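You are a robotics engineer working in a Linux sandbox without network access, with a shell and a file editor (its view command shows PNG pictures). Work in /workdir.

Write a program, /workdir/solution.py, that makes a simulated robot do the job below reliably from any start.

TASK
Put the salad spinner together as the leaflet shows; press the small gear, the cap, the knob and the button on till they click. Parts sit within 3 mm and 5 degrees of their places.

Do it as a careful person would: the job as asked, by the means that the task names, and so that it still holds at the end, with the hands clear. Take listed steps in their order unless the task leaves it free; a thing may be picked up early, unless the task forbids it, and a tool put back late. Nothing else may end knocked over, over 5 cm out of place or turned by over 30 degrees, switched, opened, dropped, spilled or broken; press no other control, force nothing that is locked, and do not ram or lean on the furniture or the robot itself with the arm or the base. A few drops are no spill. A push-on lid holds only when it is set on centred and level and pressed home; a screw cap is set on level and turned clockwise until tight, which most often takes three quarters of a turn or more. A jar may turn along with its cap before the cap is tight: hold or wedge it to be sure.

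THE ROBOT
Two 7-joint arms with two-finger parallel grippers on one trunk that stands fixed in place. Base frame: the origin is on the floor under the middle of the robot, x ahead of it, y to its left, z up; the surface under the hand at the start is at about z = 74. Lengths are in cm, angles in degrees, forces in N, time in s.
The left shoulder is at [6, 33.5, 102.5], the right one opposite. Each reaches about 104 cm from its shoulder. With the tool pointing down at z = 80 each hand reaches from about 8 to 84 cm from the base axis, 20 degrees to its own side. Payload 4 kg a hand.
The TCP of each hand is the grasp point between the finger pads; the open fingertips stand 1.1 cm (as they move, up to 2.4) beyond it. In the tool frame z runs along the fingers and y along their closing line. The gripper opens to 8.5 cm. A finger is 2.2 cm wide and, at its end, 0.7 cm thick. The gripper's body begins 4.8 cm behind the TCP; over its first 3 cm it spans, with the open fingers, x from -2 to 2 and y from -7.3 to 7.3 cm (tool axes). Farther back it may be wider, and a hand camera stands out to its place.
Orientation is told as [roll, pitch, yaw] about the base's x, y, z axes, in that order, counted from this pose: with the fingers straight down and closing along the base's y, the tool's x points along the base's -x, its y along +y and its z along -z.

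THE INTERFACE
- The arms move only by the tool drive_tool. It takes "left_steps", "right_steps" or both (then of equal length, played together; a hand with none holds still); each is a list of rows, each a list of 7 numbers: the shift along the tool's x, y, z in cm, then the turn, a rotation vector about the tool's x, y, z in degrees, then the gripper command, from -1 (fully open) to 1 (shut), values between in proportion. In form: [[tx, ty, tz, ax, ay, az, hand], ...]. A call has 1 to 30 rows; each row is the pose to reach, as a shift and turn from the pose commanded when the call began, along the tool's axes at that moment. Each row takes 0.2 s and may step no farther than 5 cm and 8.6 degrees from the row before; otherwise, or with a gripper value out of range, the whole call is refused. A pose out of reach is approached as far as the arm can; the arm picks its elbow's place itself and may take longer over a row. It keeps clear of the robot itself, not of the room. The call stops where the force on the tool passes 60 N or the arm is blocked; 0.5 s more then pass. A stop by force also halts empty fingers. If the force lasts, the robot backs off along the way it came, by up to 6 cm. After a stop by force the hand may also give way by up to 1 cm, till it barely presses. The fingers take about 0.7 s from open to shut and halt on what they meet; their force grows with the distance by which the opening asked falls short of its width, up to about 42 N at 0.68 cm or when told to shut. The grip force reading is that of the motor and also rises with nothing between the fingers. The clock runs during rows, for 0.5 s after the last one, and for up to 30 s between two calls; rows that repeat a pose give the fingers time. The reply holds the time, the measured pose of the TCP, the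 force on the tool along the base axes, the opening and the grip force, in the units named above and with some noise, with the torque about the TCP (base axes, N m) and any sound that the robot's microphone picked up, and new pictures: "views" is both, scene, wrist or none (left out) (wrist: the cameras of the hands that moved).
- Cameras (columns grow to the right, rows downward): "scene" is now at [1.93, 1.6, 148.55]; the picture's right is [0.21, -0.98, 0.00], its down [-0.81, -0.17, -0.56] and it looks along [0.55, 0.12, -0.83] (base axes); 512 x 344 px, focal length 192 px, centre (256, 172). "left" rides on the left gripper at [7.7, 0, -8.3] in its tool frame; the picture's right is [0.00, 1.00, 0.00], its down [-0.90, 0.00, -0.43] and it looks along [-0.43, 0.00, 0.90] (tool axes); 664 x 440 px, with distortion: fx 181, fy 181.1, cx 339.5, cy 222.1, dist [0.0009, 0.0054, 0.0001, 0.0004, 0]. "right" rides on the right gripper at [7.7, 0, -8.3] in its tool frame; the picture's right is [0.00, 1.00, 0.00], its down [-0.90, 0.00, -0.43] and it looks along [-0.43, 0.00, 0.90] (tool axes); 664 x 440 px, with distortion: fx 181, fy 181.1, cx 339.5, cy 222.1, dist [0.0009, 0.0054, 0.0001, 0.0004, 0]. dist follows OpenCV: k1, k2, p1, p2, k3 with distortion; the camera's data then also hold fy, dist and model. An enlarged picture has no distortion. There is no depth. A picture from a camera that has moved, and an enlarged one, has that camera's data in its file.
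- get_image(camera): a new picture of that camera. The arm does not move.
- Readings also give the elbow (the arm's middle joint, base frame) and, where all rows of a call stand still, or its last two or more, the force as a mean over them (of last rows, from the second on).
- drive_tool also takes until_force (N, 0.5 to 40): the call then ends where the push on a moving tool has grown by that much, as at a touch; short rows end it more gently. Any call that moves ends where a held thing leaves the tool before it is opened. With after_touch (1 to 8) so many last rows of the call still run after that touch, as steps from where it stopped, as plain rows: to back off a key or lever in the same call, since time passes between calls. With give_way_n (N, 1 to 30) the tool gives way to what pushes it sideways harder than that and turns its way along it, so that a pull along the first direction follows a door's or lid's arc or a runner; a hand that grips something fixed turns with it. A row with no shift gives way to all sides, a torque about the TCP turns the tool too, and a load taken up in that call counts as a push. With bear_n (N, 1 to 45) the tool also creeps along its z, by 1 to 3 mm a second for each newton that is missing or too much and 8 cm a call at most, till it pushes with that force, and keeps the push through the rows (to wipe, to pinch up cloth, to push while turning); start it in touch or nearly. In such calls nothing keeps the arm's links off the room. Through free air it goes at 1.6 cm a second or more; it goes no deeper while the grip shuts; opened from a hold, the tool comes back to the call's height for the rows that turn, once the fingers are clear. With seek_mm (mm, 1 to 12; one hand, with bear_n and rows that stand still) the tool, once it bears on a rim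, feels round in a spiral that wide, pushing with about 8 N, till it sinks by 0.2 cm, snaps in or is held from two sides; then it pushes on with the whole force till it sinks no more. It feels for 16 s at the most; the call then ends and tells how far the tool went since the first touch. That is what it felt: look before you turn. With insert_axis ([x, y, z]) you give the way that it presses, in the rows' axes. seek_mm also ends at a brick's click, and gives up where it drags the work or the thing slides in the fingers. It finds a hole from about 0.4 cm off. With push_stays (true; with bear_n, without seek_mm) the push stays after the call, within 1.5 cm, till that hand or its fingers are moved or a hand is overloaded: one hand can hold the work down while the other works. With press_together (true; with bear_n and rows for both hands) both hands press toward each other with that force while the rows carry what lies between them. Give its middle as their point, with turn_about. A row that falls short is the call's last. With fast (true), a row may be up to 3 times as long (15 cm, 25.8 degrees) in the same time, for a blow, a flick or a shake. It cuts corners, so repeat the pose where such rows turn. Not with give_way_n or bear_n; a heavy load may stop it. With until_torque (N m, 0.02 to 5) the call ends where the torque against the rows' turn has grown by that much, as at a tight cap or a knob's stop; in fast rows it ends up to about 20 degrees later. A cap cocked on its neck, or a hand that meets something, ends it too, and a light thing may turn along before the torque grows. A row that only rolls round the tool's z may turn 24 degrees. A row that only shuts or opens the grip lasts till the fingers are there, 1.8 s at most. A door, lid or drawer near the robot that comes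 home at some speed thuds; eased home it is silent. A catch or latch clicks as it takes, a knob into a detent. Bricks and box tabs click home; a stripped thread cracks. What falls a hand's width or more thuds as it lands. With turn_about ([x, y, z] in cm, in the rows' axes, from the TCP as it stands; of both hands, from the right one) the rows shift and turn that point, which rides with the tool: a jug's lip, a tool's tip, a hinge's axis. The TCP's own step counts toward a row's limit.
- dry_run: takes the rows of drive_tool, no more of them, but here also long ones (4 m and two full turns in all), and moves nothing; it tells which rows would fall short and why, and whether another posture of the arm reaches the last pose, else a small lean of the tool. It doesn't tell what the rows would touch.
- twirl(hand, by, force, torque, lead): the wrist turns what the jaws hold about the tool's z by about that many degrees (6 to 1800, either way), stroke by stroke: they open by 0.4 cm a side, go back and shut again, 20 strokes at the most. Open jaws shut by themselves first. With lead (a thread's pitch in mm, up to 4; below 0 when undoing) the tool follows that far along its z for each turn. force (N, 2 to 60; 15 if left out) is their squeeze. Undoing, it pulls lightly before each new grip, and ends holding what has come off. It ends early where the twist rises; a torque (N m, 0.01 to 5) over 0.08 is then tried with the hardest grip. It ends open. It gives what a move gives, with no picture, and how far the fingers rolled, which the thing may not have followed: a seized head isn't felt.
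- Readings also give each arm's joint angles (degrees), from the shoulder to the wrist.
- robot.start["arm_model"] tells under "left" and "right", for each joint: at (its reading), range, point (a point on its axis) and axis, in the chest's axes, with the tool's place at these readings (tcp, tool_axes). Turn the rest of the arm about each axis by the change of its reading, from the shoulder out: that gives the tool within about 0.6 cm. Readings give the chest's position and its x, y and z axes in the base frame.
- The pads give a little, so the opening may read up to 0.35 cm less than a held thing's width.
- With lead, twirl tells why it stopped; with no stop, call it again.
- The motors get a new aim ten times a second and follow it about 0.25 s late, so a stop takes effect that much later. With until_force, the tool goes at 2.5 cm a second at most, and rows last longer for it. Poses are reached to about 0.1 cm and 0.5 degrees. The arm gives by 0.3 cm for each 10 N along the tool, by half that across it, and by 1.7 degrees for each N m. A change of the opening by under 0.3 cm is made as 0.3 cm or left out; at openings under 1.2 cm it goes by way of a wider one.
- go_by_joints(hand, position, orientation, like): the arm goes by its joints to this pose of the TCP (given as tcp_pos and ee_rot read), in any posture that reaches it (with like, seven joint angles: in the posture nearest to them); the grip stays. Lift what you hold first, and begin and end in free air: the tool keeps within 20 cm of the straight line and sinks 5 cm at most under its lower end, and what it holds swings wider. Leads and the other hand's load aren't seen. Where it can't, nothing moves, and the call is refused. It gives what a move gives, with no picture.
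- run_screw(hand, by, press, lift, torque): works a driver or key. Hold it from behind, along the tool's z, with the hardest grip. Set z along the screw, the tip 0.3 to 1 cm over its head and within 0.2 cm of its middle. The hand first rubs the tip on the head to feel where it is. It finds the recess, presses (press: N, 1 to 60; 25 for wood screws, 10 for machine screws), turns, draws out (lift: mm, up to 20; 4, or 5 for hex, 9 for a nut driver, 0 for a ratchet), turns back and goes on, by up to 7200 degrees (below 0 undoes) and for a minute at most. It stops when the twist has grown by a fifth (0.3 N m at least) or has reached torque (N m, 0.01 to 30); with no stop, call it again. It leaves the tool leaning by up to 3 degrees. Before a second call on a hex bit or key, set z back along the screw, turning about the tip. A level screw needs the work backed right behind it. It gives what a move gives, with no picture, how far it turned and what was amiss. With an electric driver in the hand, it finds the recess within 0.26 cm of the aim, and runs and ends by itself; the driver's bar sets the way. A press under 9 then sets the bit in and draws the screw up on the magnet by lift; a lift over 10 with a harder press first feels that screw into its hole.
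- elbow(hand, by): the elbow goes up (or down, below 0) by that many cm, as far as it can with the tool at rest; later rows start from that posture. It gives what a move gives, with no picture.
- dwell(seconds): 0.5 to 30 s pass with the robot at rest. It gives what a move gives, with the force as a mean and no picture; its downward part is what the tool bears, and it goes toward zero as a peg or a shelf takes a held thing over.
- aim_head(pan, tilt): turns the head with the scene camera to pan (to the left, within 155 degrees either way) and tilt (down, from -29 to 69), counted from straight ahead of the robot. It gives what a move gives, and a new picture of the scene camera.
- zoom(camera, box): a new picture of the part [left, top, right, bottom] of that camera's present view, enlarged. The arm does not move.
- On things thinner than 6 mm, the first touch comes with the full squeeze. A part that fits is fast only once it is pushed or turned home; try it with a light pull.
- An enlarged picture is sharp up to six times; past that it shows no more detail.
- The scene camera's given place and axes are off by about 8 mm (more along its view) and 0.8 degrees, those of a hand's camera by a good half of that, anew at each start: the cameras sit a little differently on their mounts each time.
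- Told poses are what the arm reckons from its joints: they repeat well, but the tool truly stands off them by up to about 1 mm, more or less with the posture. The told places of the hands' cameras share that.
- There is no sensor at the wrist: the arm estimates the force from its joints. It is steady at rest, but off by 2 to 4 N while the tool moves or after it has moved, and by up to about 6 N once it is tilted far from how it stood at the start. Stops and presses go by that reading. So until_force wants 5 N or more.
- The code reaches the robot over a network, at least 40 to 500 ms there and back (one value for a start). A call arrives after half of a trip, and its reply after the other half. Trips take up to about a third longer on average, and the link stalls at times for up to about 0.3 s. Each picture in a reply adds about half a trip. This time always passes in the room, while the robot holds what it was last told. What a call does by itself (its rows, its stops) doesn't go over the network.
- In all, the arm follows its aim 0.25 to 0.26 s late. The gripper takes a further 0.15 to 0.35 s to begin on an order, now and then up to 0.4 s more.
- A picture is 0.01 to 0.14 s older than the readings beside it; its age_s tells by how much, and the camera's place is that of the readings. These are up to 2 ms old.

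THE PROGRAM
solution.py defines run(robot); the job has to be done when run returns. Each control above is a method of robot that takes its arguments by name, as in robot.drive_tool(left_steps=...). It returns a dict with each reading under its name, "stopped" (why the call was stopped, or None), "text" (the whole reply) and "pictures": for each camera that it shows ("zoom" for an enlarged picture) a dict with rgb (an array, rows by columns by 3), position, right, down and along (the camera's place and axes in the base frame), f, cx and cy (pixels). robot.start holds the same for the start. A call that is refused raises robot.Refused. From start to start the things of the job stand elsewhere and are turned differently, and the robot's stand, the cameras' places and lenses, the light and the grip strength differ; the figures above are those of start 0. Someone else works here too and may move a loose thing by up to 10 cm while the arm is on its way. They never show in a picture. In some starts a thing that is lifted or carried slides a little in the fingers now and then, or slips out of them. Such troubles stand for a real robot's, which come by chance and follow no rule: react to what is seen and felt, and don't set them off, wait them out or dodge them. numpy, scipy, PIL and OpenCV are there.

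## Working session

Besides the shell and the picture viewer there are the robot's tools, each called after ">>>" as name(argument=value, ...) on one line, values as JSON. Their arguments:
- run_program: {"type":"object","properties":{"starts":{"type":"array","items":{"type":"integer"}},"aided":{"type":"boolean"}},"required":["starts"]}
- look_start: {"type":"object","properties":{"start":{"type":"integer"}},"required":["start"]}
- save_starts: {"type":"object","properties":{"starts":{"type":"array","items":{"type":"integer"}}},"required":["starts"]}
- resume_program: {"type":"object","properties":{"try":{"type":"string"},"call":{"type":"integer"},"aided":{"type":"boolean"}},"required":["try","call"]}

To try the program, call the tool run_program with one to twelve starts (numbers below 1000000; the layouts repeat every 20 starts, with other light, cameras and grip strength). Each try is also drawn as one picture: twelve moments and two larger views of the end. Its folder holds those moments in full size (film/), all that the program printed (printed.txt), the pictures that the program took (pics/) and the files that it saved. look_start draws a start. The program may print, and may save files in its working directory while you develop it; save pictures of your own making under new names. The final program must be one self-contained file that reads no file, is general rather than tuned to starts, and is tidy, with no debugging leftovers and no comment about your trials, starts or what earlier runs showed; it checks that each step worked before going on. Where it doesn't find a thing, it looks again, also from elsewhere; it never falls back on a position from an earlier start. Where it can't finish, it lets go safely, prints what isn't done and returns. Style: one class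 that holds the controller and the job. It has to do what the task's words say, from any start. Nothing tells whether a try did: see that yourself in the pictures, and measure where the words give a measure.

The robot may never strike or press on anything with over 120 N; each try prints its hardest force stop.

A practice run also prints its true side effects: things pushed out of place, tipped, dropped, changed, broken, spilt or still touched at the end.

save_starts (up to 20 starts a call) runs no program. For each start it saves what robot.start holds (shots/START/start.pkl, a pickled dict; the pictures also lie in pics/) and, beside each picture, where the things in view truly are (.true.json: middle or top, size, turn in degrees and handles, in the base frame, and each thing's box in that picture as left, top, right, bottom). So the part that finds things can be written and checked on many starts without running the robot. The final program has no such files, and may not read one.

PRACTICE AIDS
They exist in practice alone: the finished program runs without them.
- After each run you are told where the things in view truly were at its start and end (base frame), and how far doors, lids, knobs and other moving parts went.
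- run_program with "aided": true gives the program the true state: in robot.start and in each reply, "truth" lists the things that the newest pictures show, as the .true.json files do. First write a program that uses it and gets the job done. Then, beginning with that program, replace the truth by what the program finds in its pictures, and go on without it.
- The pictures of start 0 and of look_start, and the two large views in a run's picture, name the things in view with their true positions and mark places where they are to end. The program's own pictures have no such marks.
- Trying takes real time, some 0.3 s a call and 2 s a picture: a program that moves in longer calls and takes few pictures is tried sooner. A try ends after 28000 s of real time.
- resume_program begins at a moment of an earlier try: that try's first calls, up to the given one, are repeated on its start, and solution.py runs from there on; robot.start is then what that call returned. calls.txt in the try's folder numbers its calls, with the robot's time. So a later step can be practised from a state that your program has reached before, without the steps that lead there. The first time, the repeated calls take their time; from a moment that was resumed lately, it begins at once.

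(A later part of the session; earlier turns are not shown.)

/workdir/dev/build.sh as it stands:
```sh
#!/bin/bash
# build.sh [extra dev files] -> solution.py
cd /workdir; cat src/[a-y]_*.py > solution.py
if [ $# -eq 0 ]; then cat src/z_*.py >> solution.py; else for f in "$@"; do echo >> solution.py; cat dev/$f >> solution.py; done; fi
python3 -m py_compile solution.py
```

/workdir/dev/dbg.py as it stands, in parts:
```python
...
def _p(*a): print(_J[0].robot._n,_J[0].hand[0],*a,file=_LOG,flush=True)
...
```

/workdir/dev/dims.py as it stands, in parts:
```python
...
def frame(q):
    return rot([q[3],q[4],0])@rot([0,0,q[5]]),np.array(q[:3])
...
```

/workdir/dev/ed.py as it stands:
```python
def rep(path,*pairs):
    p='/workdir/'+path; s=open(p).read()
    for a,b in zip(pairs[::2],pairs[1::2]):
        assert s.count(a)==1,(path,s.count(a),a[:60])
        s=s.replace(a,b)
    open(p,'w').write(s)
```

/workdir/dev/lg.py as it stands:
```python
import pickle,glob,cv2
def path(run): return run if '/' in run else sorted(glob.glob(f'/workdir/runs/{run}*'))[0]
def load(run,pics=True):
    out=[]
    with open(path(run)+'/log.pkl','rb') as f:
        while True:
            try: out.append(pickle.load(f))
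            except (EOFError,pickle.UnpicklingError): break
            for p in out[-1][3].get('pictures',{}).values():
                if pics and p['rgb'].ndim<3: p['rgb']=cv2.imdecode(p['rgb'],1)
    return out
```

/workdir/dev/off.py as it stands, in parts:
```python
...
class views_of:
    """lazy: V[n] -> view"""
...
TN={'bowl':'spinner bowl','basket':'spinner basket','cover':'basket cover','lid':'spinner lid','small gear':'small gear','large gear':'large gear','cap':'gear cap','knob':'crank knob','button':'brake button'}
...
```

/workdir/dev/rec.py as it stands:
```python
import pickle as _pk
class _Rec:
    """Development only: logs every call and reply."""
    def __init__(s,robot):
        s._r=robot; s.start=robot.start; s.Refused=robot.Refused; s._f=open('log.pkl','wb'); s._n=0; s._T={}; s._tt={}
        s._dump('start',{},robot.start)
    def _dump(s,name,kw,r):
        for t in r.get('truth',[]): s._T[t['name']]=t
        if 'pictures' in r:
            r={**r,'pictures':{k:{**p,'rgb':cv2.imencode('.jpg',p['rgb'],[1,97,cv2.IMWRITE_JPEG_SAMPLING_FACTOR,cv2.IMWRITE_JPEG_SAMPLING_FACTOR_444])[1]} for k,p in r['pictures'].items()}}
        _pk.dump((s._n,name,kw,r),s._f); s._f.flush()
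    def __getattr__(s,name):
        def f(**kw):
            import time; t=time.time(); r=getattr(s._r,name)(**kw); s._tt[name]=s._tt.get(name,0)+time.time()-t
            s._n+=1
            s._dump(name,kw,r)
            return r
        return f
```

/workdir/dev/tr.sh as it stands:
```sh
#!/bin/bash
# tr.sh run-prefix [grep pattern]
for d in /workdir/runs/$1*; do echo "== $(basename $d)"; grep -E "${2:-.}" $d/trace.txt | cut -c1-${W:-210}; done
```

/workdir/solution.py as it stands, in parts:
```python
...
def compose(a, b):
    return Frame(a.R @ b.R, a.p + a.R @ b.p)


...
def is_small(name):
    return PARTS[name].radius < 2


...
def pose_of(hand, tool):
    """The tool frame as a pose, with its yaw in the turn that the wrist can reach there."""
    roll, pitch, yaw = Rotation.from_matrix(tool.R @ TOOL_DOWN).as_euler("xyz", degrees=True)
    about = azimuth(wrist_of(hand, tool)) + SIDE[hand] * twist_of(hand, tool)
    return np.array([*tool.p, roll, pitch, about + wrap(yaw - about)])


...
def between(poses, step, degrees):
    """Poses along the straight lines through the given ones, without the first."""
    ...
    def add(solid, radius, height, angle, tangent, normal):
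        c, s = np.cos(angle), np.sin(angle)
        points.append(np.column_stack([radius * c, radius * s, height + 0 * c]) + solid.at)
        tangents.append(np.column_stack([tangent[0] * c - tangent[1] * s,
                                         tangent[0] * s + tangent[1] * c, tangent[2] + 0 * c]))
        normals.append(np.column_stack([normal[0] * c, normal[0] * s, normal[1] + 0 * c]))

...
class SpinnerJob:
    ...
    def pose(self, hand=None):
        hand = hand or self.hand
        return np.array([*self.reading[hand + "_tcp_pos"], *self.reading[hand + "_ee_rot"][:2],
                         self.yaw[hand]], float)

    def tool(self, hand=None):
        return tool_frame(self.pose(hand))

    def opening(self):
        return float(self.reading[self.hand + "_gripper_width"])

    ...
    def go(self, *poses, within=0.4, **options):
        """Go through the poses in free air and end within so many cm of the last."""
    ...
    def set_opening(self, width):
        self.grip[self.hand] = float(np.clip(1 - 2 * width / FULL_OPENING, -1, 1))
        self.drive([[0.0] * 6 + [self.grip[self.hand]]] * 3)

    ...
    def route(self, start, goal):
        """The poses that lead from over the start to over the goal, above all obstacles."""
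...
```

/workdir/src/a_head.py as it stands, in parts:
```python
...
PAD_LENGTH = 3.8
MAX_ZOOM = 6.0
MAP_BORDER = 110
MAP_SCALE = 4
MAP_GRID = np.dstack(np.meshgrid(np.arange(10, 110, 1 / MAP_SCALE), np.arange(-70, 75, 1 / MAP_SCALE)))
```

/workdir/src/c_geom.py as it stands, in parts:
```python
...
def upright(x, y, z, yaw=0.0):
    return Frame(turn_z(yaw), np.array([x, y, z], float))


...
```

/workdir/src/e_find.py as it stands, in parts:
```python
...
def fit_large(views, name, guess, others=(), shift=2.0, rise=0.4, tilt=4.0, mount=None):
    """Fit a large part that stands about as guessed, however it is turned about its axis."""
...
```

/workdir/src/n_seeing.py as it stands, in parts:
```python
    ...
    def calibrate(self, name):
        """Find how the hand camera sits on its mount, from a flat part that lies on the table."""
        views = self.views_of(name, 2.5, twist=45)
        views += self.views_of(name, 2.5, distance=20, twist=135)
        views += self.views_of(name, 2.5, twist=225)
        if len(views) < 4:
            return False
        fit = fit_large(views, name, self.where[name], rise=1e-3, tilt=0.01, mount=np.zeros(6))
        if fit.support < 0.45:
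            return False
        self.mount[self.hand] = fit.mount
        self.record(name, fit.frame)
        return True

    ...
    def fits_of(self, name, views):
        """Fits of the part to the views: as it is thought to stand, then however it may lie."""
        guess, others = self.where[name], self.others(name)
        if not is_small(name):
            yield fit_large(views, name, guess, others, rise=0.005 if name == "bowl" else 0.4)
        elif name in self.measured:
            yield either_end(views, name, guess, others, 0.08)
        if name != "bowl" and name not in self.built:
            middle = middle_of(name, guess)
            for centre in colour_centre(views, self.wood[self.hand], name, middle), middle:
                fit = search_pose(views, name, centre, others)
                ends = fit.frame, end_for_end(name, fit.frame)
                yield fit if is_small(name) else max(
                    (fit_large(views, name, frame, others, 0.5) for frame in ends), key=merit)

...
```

```bash
cd /workdir; ls runs/017_start118 | head -20; W=190 dev/tr.sh 017_start118 . | head -60
```

```text
calls.txt
film
film.png
log.pkl
pics
printed.txt
solution.py
trace.txt
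== 017_start118
8 r fit_large bowl [55.26 15.23 74.05] t0.7 y-0 sup 0.57 127/223 st0.00 err [1.3  1.42 0.05] T0 
8 r fit_large bowl [60.44 14.06 73.92] t2.5 y-0 sup 0.32 70/217 st0.00 err [ 6.77  0.31 -0.08] T0 
8 r survey lid:1/1.2 cover:1/1.5 baske:3/4.7 bowl:2/2.0 knob:1/2.1 butto:1/1.9 cap:1/2.0 large:1/2.0 small:1/2.0 leaf 74.0
11 r scan lid [[59.5, -12.9, 74.0]] [60.7, -11.7, 75.9]
26 r fit_large lid [ 60.72 -11.8   74.  ] t0.0 y-87 sup 0.80 2011/2435 st0.03 err [ 0.02 -0.1   0.05] T0 mount [-0.42  0.04  0.02] [ 0.25 -0.09  0.4 ]
31 l scan cover [[62.8, 34.4, 74.0]] [61.5, 35.6, 74.7]
45 l fit_large cover [61.49 35.68 74.  ] t0.0 y-0 sup 0.94 876/914 st0.01 err [-0.01  0.08  0.  ] T0 mount [-0.4  -0.05 -0.24] [-0.13  0.2   0.97]
49 l fit_large bowl [53.95 13.87 74.  ] t1.9 y-0 sup 0.48 329/637 st0.01 err [ 0.12  0.23 -0.  ] T0 
52 l scan bowl [[54.0, 12.5, 74.0], [73.8, 0.7, 74.0]] [53.9, 13.8, 79.3]
56 l fit_large bowl [53.97 13.88 74.  ] t1.8 y-0 sup 0.52 351/649 st0.01 err [ 0.07 -0.09 -0.  ] T0 
61 l fit_large bowl [72.9  0.5 74. ] t2.8 y0 sup 0.17 114/673 st0.01 err [ 19.25 -13.32  -0.  ] T0 
67 l fit_large bowl [55.27 15.23 74.06] t0.7 y0 sup 0.58 129/223 st0.00 err [1.31 1.45 0.06] T0 
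67 l fit_large bowl [60.43 14.25 73.92] t3.1 y-0 sup 0.32 71/218 st0.00 err [ 6.72  0.66 -0.08] T0 
67 l survey lid:1/1.2 cover:1/1.5 baske:3/4.7 bowl:2/2.0 knob:1/2.1 butto:1/1.9 cap:1/2.0 large:1/2.0 small:1/2.0 leaf 74.0
70 l scan bowl [[54.0, 12.2, 74.0], [74.1, 18.5, 74.0], [73.8, 0.7, 74.0]] [53.9, 13.8, 79.3]
74 l fit_large bowl [75.08 18.56 74.  ] t1.2 y0 sup 0.15 109/689 st0.00 err [21.24  4.67 -0.  ] T0 
77 l scan bowl [[52.0, 11.0, 74.0], [54.0, 14.0, 74.0], [74.3, 30.6, 74.0]] [53.9, 13.8, 79.3]
82 l fit_large bowl [52.69 12.74 74.01] t4.2 y-0 sup 0.14 100/635 st0.01 err [-1.31 -1.44 -0.01] T0 
87 l fit_large bowl [74.82 30.65 74.  ] t0.7 y0 sup 0.11 91/678 st0.00 err [20.87 16.88 -0.  ] T0 
92 r scan bowl [[28.2, -42.3, 74.0], [37.5, -24.5, 74.0]] [53.9, 13.8, 79.3]
96 r fit_large bowl [ 28.97 -43.04  74.  ] t2.2 y0 sup 0.10 76/711 st0.00 err [-25.13 -56.81  -0.  ] T0 
102 r fit_large bowl [ 37.63 -24.65  74.  ] t0.8 y0 sup 0.14 93/657 st0.01 err [-16.27 -38.53  -0.  ] T0 
104 r scan bowl [[37.2, -24.2, 74.0]] [53.9, 13.8, 79.3]
106 r scan bowl [[54.1, 13.8, 74.0], [59.8, 15.1, 74.0], [42.5, -25.8, 74.0]] [53.9, 13.8, 79.3]
111 r fit_large bowl [59.69 15.34 74.  ] t0.6 y-0 sup 0.10 86/704 st0.00 err [ 5.73  1.51 -0.  ] T0 
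115 r fit_large bowl [ 41.17 -26.43  74.  ] t2.4 y0 sup 0.13 97/668 st0.00 err [-12.76 -40.02  -0.  ] T0 
115 r MISHAP RuntimeError: the bowl was not found @ ['prepare', 'locate', 'search'] [-70.4, 4.3, -71.7, 123.6, 5.0, 55.2, 97.8]
121 r fit_large bowl [55.29 15.24 74.03] t0.7 y0 sup 0.57 126/223 st0.00 err [1.33 1.46 0.03] T0 
121 r fit_large bowl [60.44 14.2  73.95] t2.8 y-0 sup 0.30 65/218 st0.00 err [ 6.73  0.58 -0.06] T0 
121 r survey lid:1/1.2 cover:1/1.7 baske:3/4.7 bowl:2/2.0 knob:1/2.1 butto:1/1.9 cap:1/2.0 large:1/2.0 small:1/2.0 leaf 74.0
127 r fit_large bowl [54.06 13.68 74.  ] t1.9 y-0 sup 0.47 303/631 st0.02 err [ 0.22  0.04 -0.  ] T0 
132 l scan bowl [[53.7, 13.7, 74.0], [54.7, 10.2, 74.0], [74.1, 18.5, 74.0]] [53.9, 13.8, 79.3]
137 l fit_large bowl [53.93 13.88 74.  ] t0.1 y0 sup 0.66 442/652 st0.03 err [ 0.03  0.06 -0.  ] T0 
137 l STEP basket t 297.6
141 l fit_large basket [41.34 42.26 73.53] t1.3 y0 sup 0.18 95/453 st0.01 err [ 4.37  2.45 -0.47] T0 
141 l   ends basket 0.48
141 l search_pose basket [37.15 39.84 74.  ] t0.1 y-0 sup 0.81 353/413 st0.03 err [ 0.05  0.04 -0.  ] T0 
141 l fit_large basket [37.15 39.84 74.  ] t0.1 y-0 sup 0.81 353/413 st0.03 err [ 0.05  0.04 -0.  ] T0 
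141 l fit_large basket [37.17 39.77 85.26] t178.6 y130 sup 0.29 83/276 st0.01 err [-0.07  0.01 -0.14] T0 
142 l plan basket seat pick [ 37.  40.  85.   0.  -0. 135.] put [54. 14. 86.  0.  0. 68.] tips [0.  0.  8.4] p0 h1.50 o1.2 1.1s 1 dry
146 l   base sound True 0.70 507/716 [53.95 13.88 73.97]
146 l fit_large bowl [53.95 13.88 73.97] t0.2 y0 sup 0.70 507/716 st0.02 err [ 0.05  0.07 -0.03] T0 
146 l   base sound True 0.70 507/716 [53.95 13.88 73.97]
150 l here basket [37.15 39.82 74.01] t0.1 y-0 sup 0.92 201/219 st0.00 err [0.05 0.01 0.01] T0 d [ 0.01  0.01 -0.02] w 2.2
152 l feel left 0.06 F [0.2, -1.1, -0.6] 
157 l held basket [53.78 13.89 78.84] t0.4 y-68 sup 0.90 149/166 st0.00 err [0.01 0.06 0.04] T0 d [-0.07  0.08 -0.04] w 0.99
158 l   spinner 0.81/94 [-0.01 -0.02  0.  ]
163 l feel left 0.59 F [-0.9, -0.7, -0.3] 
171 l fit_large basket [53.94 13.81 75.02] t0.2 y-68 sup 0.85 415/481 st0.03 err [0.03 0.1  0.02] T0 
171 l seated? basket [-0.01 -0.06  0.05] tilt 0.2
171 l STEP cover t 373.8
176 l fit_large cover [61.48 35.67 74.  ] t0.0 y-0 sup 0.96 330/341 st0.01 err [-0.02  0.07  0.  ] T0 
177 l plan cover seat pick [ 61.  36.  77.  -0.  -0. 135.] put [54. 14. 86.  0.  0. 68.] tips [0.   0.   0.42] p0 h0.90 o1.2 0.6s 1 dry
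182 l   base sound True 0.83 411/483 [53.96 13.81 75.01]
182 l fit_large basket [53.96 13.81 75.02] t0.1 y-66 sup 0.84 415/484 st0.03 err [0.04 0.11 0.02] T0 
182 l   base sound True 0.84 415/484 [53.96 13.81 75.02]
186 l here cover [61.48 35.67 74.02] t0.1 y-0 sup 0.94 163/174 st0.00 err [-0.03  0.07  0.02] T0 d [ 0.    0.   -0.01] w 4.2
188 l feel left 0.07 F [0.4, -0.1, 0.7] 
192 l held cover [53.88 13.77 88.79] t0.4 y-67 sup 0.88 127/145 st0.00 err [-0.03  0.06 -0.01] T0 d [-0.04  0.03  0.03] w 2.88
```

```bash
cd /workdir; grep -n -B6 -A14 MISHAP runs/017_start100/trace.txt | cut -c1-200; grep -h -A8 MISHAP runs/017_start103/trace.txt runs/017_start115/trace.txt | cut -c1-200
```

```text
47-130 r   base sound True 0.77 263/318 [56.78  6.86 83.12]
48-130 r fit_large cover [56.78  6.86 83.13] t0.0 y-57 sup 0.81 262/303 st0.02 err [-0.12 -0.04  0.03] T0 
49-130 r   base sound True 0.81 262/303 [56.78  6.86 83.13]
50-135 r here lid [ 64.19 -14.08  74.01] t0.3 y-90 sup 0.85 313/368 st0.00 err [-0.1  -0.08  0.06] T0 d [ 0.03 -0.01 -0.  ] w 2.44
51-139 r feel left 0.05 F [-1.8, -0.9, -0.6] 
52-145 r held lid [55.46  6.83 86.77] t16.7 y96 sup 0.35 121/343 st0.00 err [ 0.49 -0.37 -0.66] T18 d [ 1.12 -0.49  1.48] w 1.2
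53:145 r MISHAP RuntimeError: the lid does not sit well in the fingers @ ['bring', 'bring', 'set_on'] [30.9, 62.9, -45.9, 34.9, 39.8, 90.6, 103.3]
54-149 r held lid [ 64.47 -14.27  77.15] t0.1 y-90 sup 0.26 79/301 st0.00 err [-0.92 -0.07  0.9 ] T16 d [ 0.37  0.07 -0.08] w 1.2
55-151 r feel left 1.24 F [-0.3, -1.6, 0.8] 
56-156 r STEP lid t 318.9
57-162 r fit_large lid [ 65.48 -14.41  74.  ] t0.2 y-104 sup 0.87 735/842 st0.01 err [-0.11 -0.11  0.05] T0 
58-163 r plan lid seat pick [  64.  -19.   78.    0.   -0. -224.] put [ 56.  12.  88.   0.   0. -22.] tips [5.   0.   1.35] p0 h1.50 o1.2 0.6s 1 dry
59-167 r   base sound True 0.90 288/319 [56.78  6.82 83.12]
60-167 r fit_large cover [56.78  6.82 83.12] t0.1 y-57 sup 0.92 283/305 st0.01 err [-0.12 -0.08  0.02] T0 
61-167 r   base sound True 0.92 283/305 [56.78  6.82 83.12]
62-172 r here lid [ 65.53 -14.42  74.01] t0.2 y-104 sup 0.89 330/369 st0.00 err [-0.07 -0.12  0.06] T0 d [ 0.04 -0.03 -0.01] w 2.27
63-175 r feel left 0.06 F [0.3, -2.2, -0.5] 
64-181 r held lid [56.64  6.73 88.25] t0.2 y98 sup 0.86 245/285 st0.00 err [-0.07 -0.07 -0.  ] T0 d [ 0.1  -0.12  0.02] w 1.2
65-182 r   spinner 0.00/0 [0. 0. 0.]
66-187 r feel left 0.47 F [-0.7, -1.0, 5.3] 
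67-194 r fit_large lid [56.8   6.76 83.84] t0.2 y98 sup 0.88 645/728 st0.01 err [-0.1  -0.14 -0.01] T0 
237 r MISHAP RuntimeError: a move was stopped: stopped in row 16 (right hand): the held thing left the tool; the commanded pose is now the measured one @ ['bring', 'bring', 'set_on', 'travel', 'go'] [
241 r STEP large gear t 459.0
247 r fit_large large gear [ 51.32 -23.33  74.36] t8.9 y-105 sup 0.25 54/193 st0.01 err [-3.12  2.99  0.39] T0 
247 r   ends large gear 0.43
247 r search_pose large gear [ 54.35 -26.09  74.01] t0.2 y-1 sup 0.89 102/112 st0.01 err [0.05 0.11 0.06] T0 
247 r fit_large large gear [ 54.35 -26.09  74.01] t0.2 y-25 sup 0.83 161/183 st0.01 err [0.05 0.11 0.06] T0 
247 r fit_large large gear [ 53.84 -26.42  76.1 ] t179.0 y149 sup 0.41 11/14 st0.00 err [-0.47 -0.24 -0.14] T0 
252 r   ends knob 0.24
252 r search_pose knob [ 50.12 -28.68  78.71] t35.9 y8 sup 0.19 58/125 st0.01 err [-3.47  5.42  5.08] T90 
--
332 l MISHAP RuntimeError: a move was stopped: stopped in row 1 (left hand): the held thing left the tool; the commanded pose is now the measured one @ ['bring', 'bring', 'put_down', 'travel', 'go'] [
336 l STEP knob t 619.4
341 l   ends knob 0.03
341 l search_pose knob [ 43.83 -17.81  73.67] t67.2 y24 sup 0.21 14/62 st0.00 err [ 0.79 -0.44 -2.17] T135 
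341 l   ends knob 0.17
341 l search_pose knob [ 50.19 -15.66  75.36] t50.0 y6 sup 0.17 54/136 st0.01 err [ 7.2   2.64 -0.05] T135 
343 l scan knob [[43.8, -18.6, 74.0], [49.4, 12.4, 84.8], [50.4, 0.9, 84.8], [47.9, 8.7, 84.8]] [44.3, -18.3, 76.5]
349 l   ends knob 0.34
349 l search_pose knob [ 43.31 -17.79  77.62] t134.5 y96 sup 0.84 128/145 st0.01 err [ 0.06 -0.09 -0.07] T135 
```

```bash
cd /workdir/dev; cat > t22.py <<'EOF'
exec(open('off.py').read())
import re,time
rng=np.random.default_rng(0)
for run in sorted(glob.glob('/workdir/runs/01[567]_*')):
    V=views_of(run); ns=list(V); tr=open(run+'/trace.txt').read(); k=0
    for m in re.finditer(r'^(\d+) (.) (?:fit_large) bowl \[(.*?)\] t(\S+) y\S+ sup (\S+) (\d+)/(\d+) .*err \[(.*?)\](.*)',tr,re.M):
        n=int(m[1]); err=np.fromstring(m[8],sep=' '); p=np.fromstring(m[3],sep=' ')
        i=ns.index(n)
        if V.raw[n][0]['camera']=='scene' or np.linalg.norm(err)>1 or k>=1+('118' in run)*2: continue
        k+=1
        vs=[V[ns[i-1]],V[n]]; true=np.array(vs[1].truth[TN['bowl']]['centre'])
        out=[]
        for d in ([1.3,1.4],[-1.5,.5],[0,-1.6],[.1,.1]):
            g=upright(*true[:2]+d,74)
            a=fit_large(vs,'bowl',g,rise=0.005); b=fit_large(vs,'bowl',g,rise=0.005,tilt=0.01)
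            out.append('%.2f/%.2f'%(a.confirmed/a.expected,b.confirmed/b.expected))
        print(run[-8:],m[5],' '.join(out),(b.frame.p-true)[:2].round(2),flush=True)
EOF
timeout 550 python3 t22.py
```

```text
start101 0.50 0.48/0.68 0.56/0.68 0.49/0.68 0.68/0.68 [0.03 0.11]
start102 0.42 0.49/0.67 0.49/0.67 0.54/0.67 0.67/0.67 [ 0.05 -0.1 ]
start105 0.71 0.46/0.73 0.61/0.73 0.55/0.73 0.73/0.73 [-0.05 -0.13]
start107 0.50 0.45/0.70 0.63/0.70 0.54/0.70 0.70/0.70 [-0.12 -0.01]
start108 0.66 0.53/0.63 0.54/0.63 0.54/0.63 0.66/0.63 [0.18 0.2 ]
start111 0.66 0.49/0.68 0.51/0.68 0.57/0.68 0.69/0.68 [0.05 0.01]
start113 0.68 0.45/0.68 0.59/0.68 0.55/0.68 0.69/0.68 [0.03 0.03]
start119 0.65 0.41/0.67 0.53/0.67 0.49/0.67 0.67/0.67 [ 0.05 -0.02]
start103 0.62 0.41/0.63 0.56/0.63 0.51/0.63 0.63/0.63 [-0.05 -0.09]
start105 0.72 0.45/0.73 0.66/0.74 0.55/0.74 0.74/0.74 [-0.06 -0.12]
start109 0.58 0.47/0.68 0.58/0.68 0.60/0.68 0.69/0.68 [-0.06  0.09]
start112 0.63 0.51/0.68 0.56/0.68 0.51/0.68 0.68/0.68 [0.11 0.06]
start114 0.51 0.43/0.66 0.54/0.66 0.48/0.66 0.67/0.66 [-0.    0.04]
start116 0.59 0.48/0.66 0.63/0.67 0.53/0.66 0.68/0.67 [ 0.1  -0.14]
start117 0.51 0.45/0.67 0.61/0.67 0.52/0.67 0.67/0.67 [-0.09 -0.05]
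start119 0.64 0.42/0.67 0.53/0.67 0.49/0.67 0.67/0.67 [0.05 0.01]
start100 0.55 0.43/0.70 0.65/0.70 0.53/0.70 0.70/0.70 [0.02 0.12]
start103 0.61 0.43/0.63 0.56/0.63 0.51/0.63 0.63/0.63 [-0.06 -0.11]
start115 0.52 0.46/0.64 0.50/0.64 0.53/0.64 0.66/0.64 [ 0.14 -0.06]
start118 0.48 0.51/0.70 0.59/0.70 0.63/0.70 0.70/0.70 [0.04 0.06]
start118 0.52 0.45/0.69 0.57/0.69 0.54/0.69 0.70/0.69 [0.05 0.07]
start118 0.47 0.48/0.69 0.50/0.69 0.67/0.69 0.70/0.69 [ 0.12 -0.14]
```

```bash
cd /workdir; cat > /tmp/e1.py <<'EOF'
import sys; sys.path.insert(0,'/workdir/dev')
from ed import rep
rep('src/n_seeing.py','''        if not is_small(name):
            yield fit_large(views, name, guess, others, rise=0.005 if name == "bowl" else 0.4)
        elif name in self.measured:
''','''        if name == "bowl":
            yield fit_large(views, name, guess, others, **ON_TABLE)
        elif not is_small(name):
            yield fit_large(views, name, guess, others)
        elif name in self.measured:
''','rise=1e-3, tilt=0.01, mount=np.zeros(6))','mount=np.zeros(6), **ON_TABLE)')
rep('src/a_head.py','MAX_ZOOM = 6.0\n','MAX_ZOOM = 6.0\nON_TABLE = {"rise": 1e-3, "tilt": 0.01}\n')
EOF
python3 /tmp/e1.py
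cat > dev/inj.py <<'EOF'
_INJ=%s
_D=D
class D(_D):
    _done=None
    def travel(s,tool,*a,**k):
        if s._done is None: s._done=set(); s._rng=np.random.default_rng(int(abs(s.robot.start['left_tcp_pos'][0]*1000+s.robot.start['right_tcp_pos'][1]*77)))
        caller=__import__('sys')._getframe(1).f_code.co_name
        if s.held and caller=='set_on' and s.held.name in _INJ and s.held.name not in s._done:
            s._done.add(s.held.name)
            goal=pose_of(s.hand,tool); path=between([s.pose(),*s.route(s.pose(),goal)],1.6,7.5)
            n=int(len(path)*s._rng.uniform(0.45,1.0)); s.go(*path[:n+1],within=1.0,step=1.6)
            w=s.opening(); s.set_opening(w+1.0); s.set_opening(0)
            _p('INJECT',s.held.name,compose(s.tool(),s.held.frame).p.round(1),'spinner',s.where['bowl'].p.round(1))
            raise RuntimeError('injected drop')
        return super().travel(tool,*a,**k)
EOF
python3 - <<'EOF'
s=open('/workdir/dev/inj.py').read()
open('/workdir/dev/inj_s.py','w').write(s%"('small gear','large gear','cap','knob','button')")
open('/workdir/dev/inj_l.py','w').write(s%"('basket','cover','lid')")
EOF
dev/build.sh rec.py dbg.py inj_s.py; tail -5 solution.py
```

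```text
            n=int(len(path)*s._rng.uniform(0.45,1.0)); s.go(*path[:n+1],within=1.0,step=1.6)
            w=s.opening(); s.set_opening(w+1.0); s.set_opening(0)
            _p('INJECT',s.held.name,compose(s.tool(),s.held.frame).p.round(1),'spinner',s.where['bowl'].p.round(1))
            raise RuntimeError('injected drop')
        return super().travel(tool,*a,**k)
```

>>> run_program(starts=[300,301,302,304], aided=true)

```text
start 300: the program ran to its end; ended at 1988 s after 832 calls; force stops 0; side effects: none; picture: runs/018_start300/film.png
truly, at the start (base frame, cm): spinner bowl middle [56.9, 6.9, 79.3], turned -91.0 degrees; spinner basket middle [45.2, 40.2, 79.7], turned 58.0 degrees; basket cover middle [65.5, 30.0, 74.7], turned 0.0 degrees; spinner lid middle [64.3, -14.0, 75.9], turned -90.0 degrees; large gear middle [46.5, -28.5, 75.8], turned -119.0 degrees; small gear middle [45.3, -6.9, 75.7], turned 121.0 degrees; gear cap middle [39.1, -8.4, 75.1], turned -161.0 degrees; crank knob middle [42.9, -14.3, 75.7], turned -33.0 degrees; brake button middle [37.3, -29.6, 75.1], turned 107.0 degrees; prep board middle [45.4, -18.3, 74.3], turned -95.0 degrees
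truly, at the end (base frame, cm): spinner bowl middle [56.9, 6.9, 79.3], turned -91.0 degrees; spinner basket middle [57.0, 6.9, 80.7], turned -16.0 degrees; basket cover middle [57.0, 6.9, 83.8], turned -73.0 degrees; spinner lid middle [56.9, 6.9, 85.8], turned 98.0 degrees; large gear middle [56.3, 11.9, 86.1], turned 38.0 degrees; small gear middle [57.0, 6.9, 86.0], turned 116.0 degrees; gear cap middle [56.2, 11.9, 87.6], turned 86.0 degrees; crank knob middle [57.4, 4.6, 86.9], turned 118.0 degrees; brake button middle [37.3, -29.6, 75.1], turned 107.0 degrees; checked tea towel middle [76.7, 63.5, 76.4], its own corners [[80.3, 58.5, 74.1], [64.6, 65.3, 74.1], [69.2, 56.8, 74.1], [95.3, 70.0, 74.1]], 17% lying open
Trying again: the cover is no longer where it was
Trying again: injected drop
Trying again: there is no way to take the small gear
Trying again: injected drop
Trying again: injected drop
Trying again: there is no way to take the cap
Trying again: injected drop
Trying again: the knob was not found
Trying again: the knob was not found
Trying again: the knob was not found
Trying again: the knob was not found
Not done: knob, button

start 301: the program ran to its end; ended at 1774 s after 843 calls; force stops 0; side effects: none; picture: runs/018_start301/film.png
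truly, at the start (base frame, cm): spinner bowl middle [56.0, 18.4, 79.3], turned -3.0 degrees; spinner basket middle [45.7, 41.2, 79.7], turned 79.0 degrees; basket cover middle [65.0, 38.5, 74.7], turned -90.0 degrees; spinner lid middle [64.0, -9.0, 75.9], turned -90.0 degrees; large gear middle [46.4, -23.1, 75.8], turned -34.0 degrees; small gear middle [50.0, 1.7, 75.4], turned -106.0 degrees; gear cap middle [46.1, -9.1, 75.4], turned 155.0 degrees; crank knob middle [50.0, -4.7, 75.7], turned -177.0 degrees; brake button middle [40.9, -11.7, 75.8], turned 163.0 degrees; prep board middle [43.8, -11.5, 74.3], turned -92.0 degrees; spinner leaflet middle [86.0, 12.0, 87.3], turned -87.0 degrees
truly, at the end (base frame, cm): spinner bowl middle [56.2, 18.6, 79.3], turned -3.0 degrees; spinner basket middle [56.2, 18.7, 80.7], turned 17.0 degrees; basket cover middle [56.2, 18.7, 83.8], turned -152.0 degrees; spinner lid middle [56.2, 18.7, 85.8], turned -106.0 degrees; large gear middle [54.8, 13.8, 86.1], turned -164.0 degrees; small gear middle [56.2, 18.7, 86.0], turned -21.0 degrees; gear cap middle [54.8, 13.9, 87.6], turned 136.0 degrees; crank knob middle [52.3, 13.1, 87.5], turned 101.0 degrees; brake button middle [57.8, 23.9, 86.1], turned 163.0 degrees; checked tea towel middle [76.7, 68.5, 76.4], its own corners [[80.4, 63.4, 74.1], [64.6, 70.2, 74.1], [69.3, 61.8, 74.1], [95.3, 74.9, 74.1]], 17% lying open
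Trying again: the small gear is no longer where it was
Trying again: a move was stopped: stopped in row 11 (left hand): the held thing left the tool; the commanded pose is now the measured one
Trying again: there is no way to take the small gear
Trying again: there is no way to take the small gear
Trying again: there is no way to take the small gear
Trying again: injected drop
Trying again: injected drop
Trying again: injected drop
Trying again: the fingers met something beside the cap
Trying again: injected drop
Trying again: a move was stopped: stopped in row 6 (left hand): the held thing left the tool; the commanded pose is now the measured one
The salad spinner is assembled.

start 302: the program ran to its end; ended at 1567 s after 636 calls; force stops 0; side effects: none; picture: runs/018_start302/film.png
truly, at the start (base frame, cm): spinner bowl middle [55.3, 12.8, 79.3], turned -98.0 degrees; spinner basket middle [40.2, 35.7, 79.7], turned -74.0 degrees; basket cover middle [60.5, 39.6, 74.7], turned -180.0 degrees; spinner lid middle [65.7, -17.4, 75.9], turned -94.0 degrees; large gear middle [39.8, -23.4, 75.8], turned 147.0 degrees; small gear middle [40.2, -8.0, 75.7], turned 50.0 degrees; gear cap middle [33.5, -15.2, 75.2], turned -155.0 degrees; crank knob middle [50.9, -2.2, 75.0], turned -146.0 degrees; brake button middle [42.5, -13.8, 75.8], turned -98.0 degrees; prep board middle [40.6, -17.9, 74.3], turned -87.0 degrees
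truly, at the end (base frame, cm): spinner bowl middle [55.4, 12.8, 79.3], turned -98.0 degrees; spinner basket middle [55.4, 12.7, 80.7], turned -142.0 degrees; basket cover middle [55.4, 12.6, 83.8], turned 107.0 degrees; spinner lid middle [55.4, 12.7, 85.8], turned -47.0 degrees; large gear middle [58.9, 9.1, 86.1], turned -107.0 degrees; small gear middle [55.4, 12.7, 86.0], turned 94.0 degrees; gear cap middle [58.8, 9.1, 87.6], turned -105.0 degrees; crank knob middle [53.7, 5.7, 86.0], turned 24.0 degrees; brake button middle [42.4, -13.8, 75.8], turned -97.0 degrees; checked tea towel middle [71.7, 63.5, 76.4], its own corners [[75.4, 58.4, 74.1], [59.6, 65.2, 74.1], [64.3, 56.8, 74.1], [90.3, 69.9, 74.1]], 17% lying open
Trying again: injected drop
Trying again: injected drop
Trying again: injected drop
Trying again: the fingers met something beside the knob
Trying again: injected drop
Trying again: the knob was not found
Trying again: there is no way to take the knob
Trying again: there is no way to take the knob
Trying again: there is no way to take the knob
Not done: knob, button

start 304: the program ran to its end; ended at 1967 s after 867 calls; force stops 0; side effects: none; picture: runs/018_start304/film.png
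truly, at the start (base frame, cm): spinner bowl middle [63.8, -0.5, 79.3], turned -78.0 degrees; spinner basket middle [46.1, 31.1, 79.7], turned 15.0 degrees; basket cover middle [66.6, 22.0, 74.7], turned -89.0 degrees; spinner lid middle [73.6, -34.2, 75.9], turned -85.0 degrees; large gear middle [47.0, -37.9, 75.8], turned 94.0 degrees; small gear middle [51.8, -20.4, 75.4], turned -112.0 degrees; gear cap middle [34.9, -39.1, 74.7], turned 73.0 degrees; crank knob middle [34.4, -24.6, 75.0], turned 146.0 degrees; brake button middle [39.0, -32.0, 75.8], turned 35.0 degrees; prep board middle [44.5, -26.5, 74.3], turned -90.0 degrees; spinner leaflet middle [86.3, 1.0, 87.3], turned -89.0 degrees
truly, at the end (base frame, cm): spinner bowl middle [63.9, -0.4, 79.3], turned -78.0 degrees; spinner basket middle [64.0, -0.4, 80.7], turned -47.0 degrees; basket cover middle [64.0, -0.4, 83.8], turned -150.0 degrees; spinner lid middle [63.9, -0.4, 85.8], turned 109.0 degrees; large gear middle [62.3, 4.4, 86.1], turned 49.0 degrees; small gear middle [64.0, -0.4, 86.0], turned 54.0 degrees; gear cap middle [62.3, 4.4, 87.6], turned -43.0 degrees; crank knob middle [64.0, 6.4, 87.5], turned -29.0 degrees; brake button middle [65.6, -5.6, 86.1], turned -132.0 degrees; checked tea towel middle [76.7, 53.5, 76.4], its own corners [[80.3, 48.5, 74.1], [64.6, 55.3, 74.1], [69.2, 46.8, 74.1], [95.3, 60.0, 74.1]], 17% lying open; prep board middle [44.5, -26.5, 74.3], turned -90.0 degrees
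Trying again: injected drop
Trying again: injected drop
Trying again: injected drop
Trying again: injected drop
Trying again: the knob was not found
Trying again: injected drop
The salad spinner is assembled.
```

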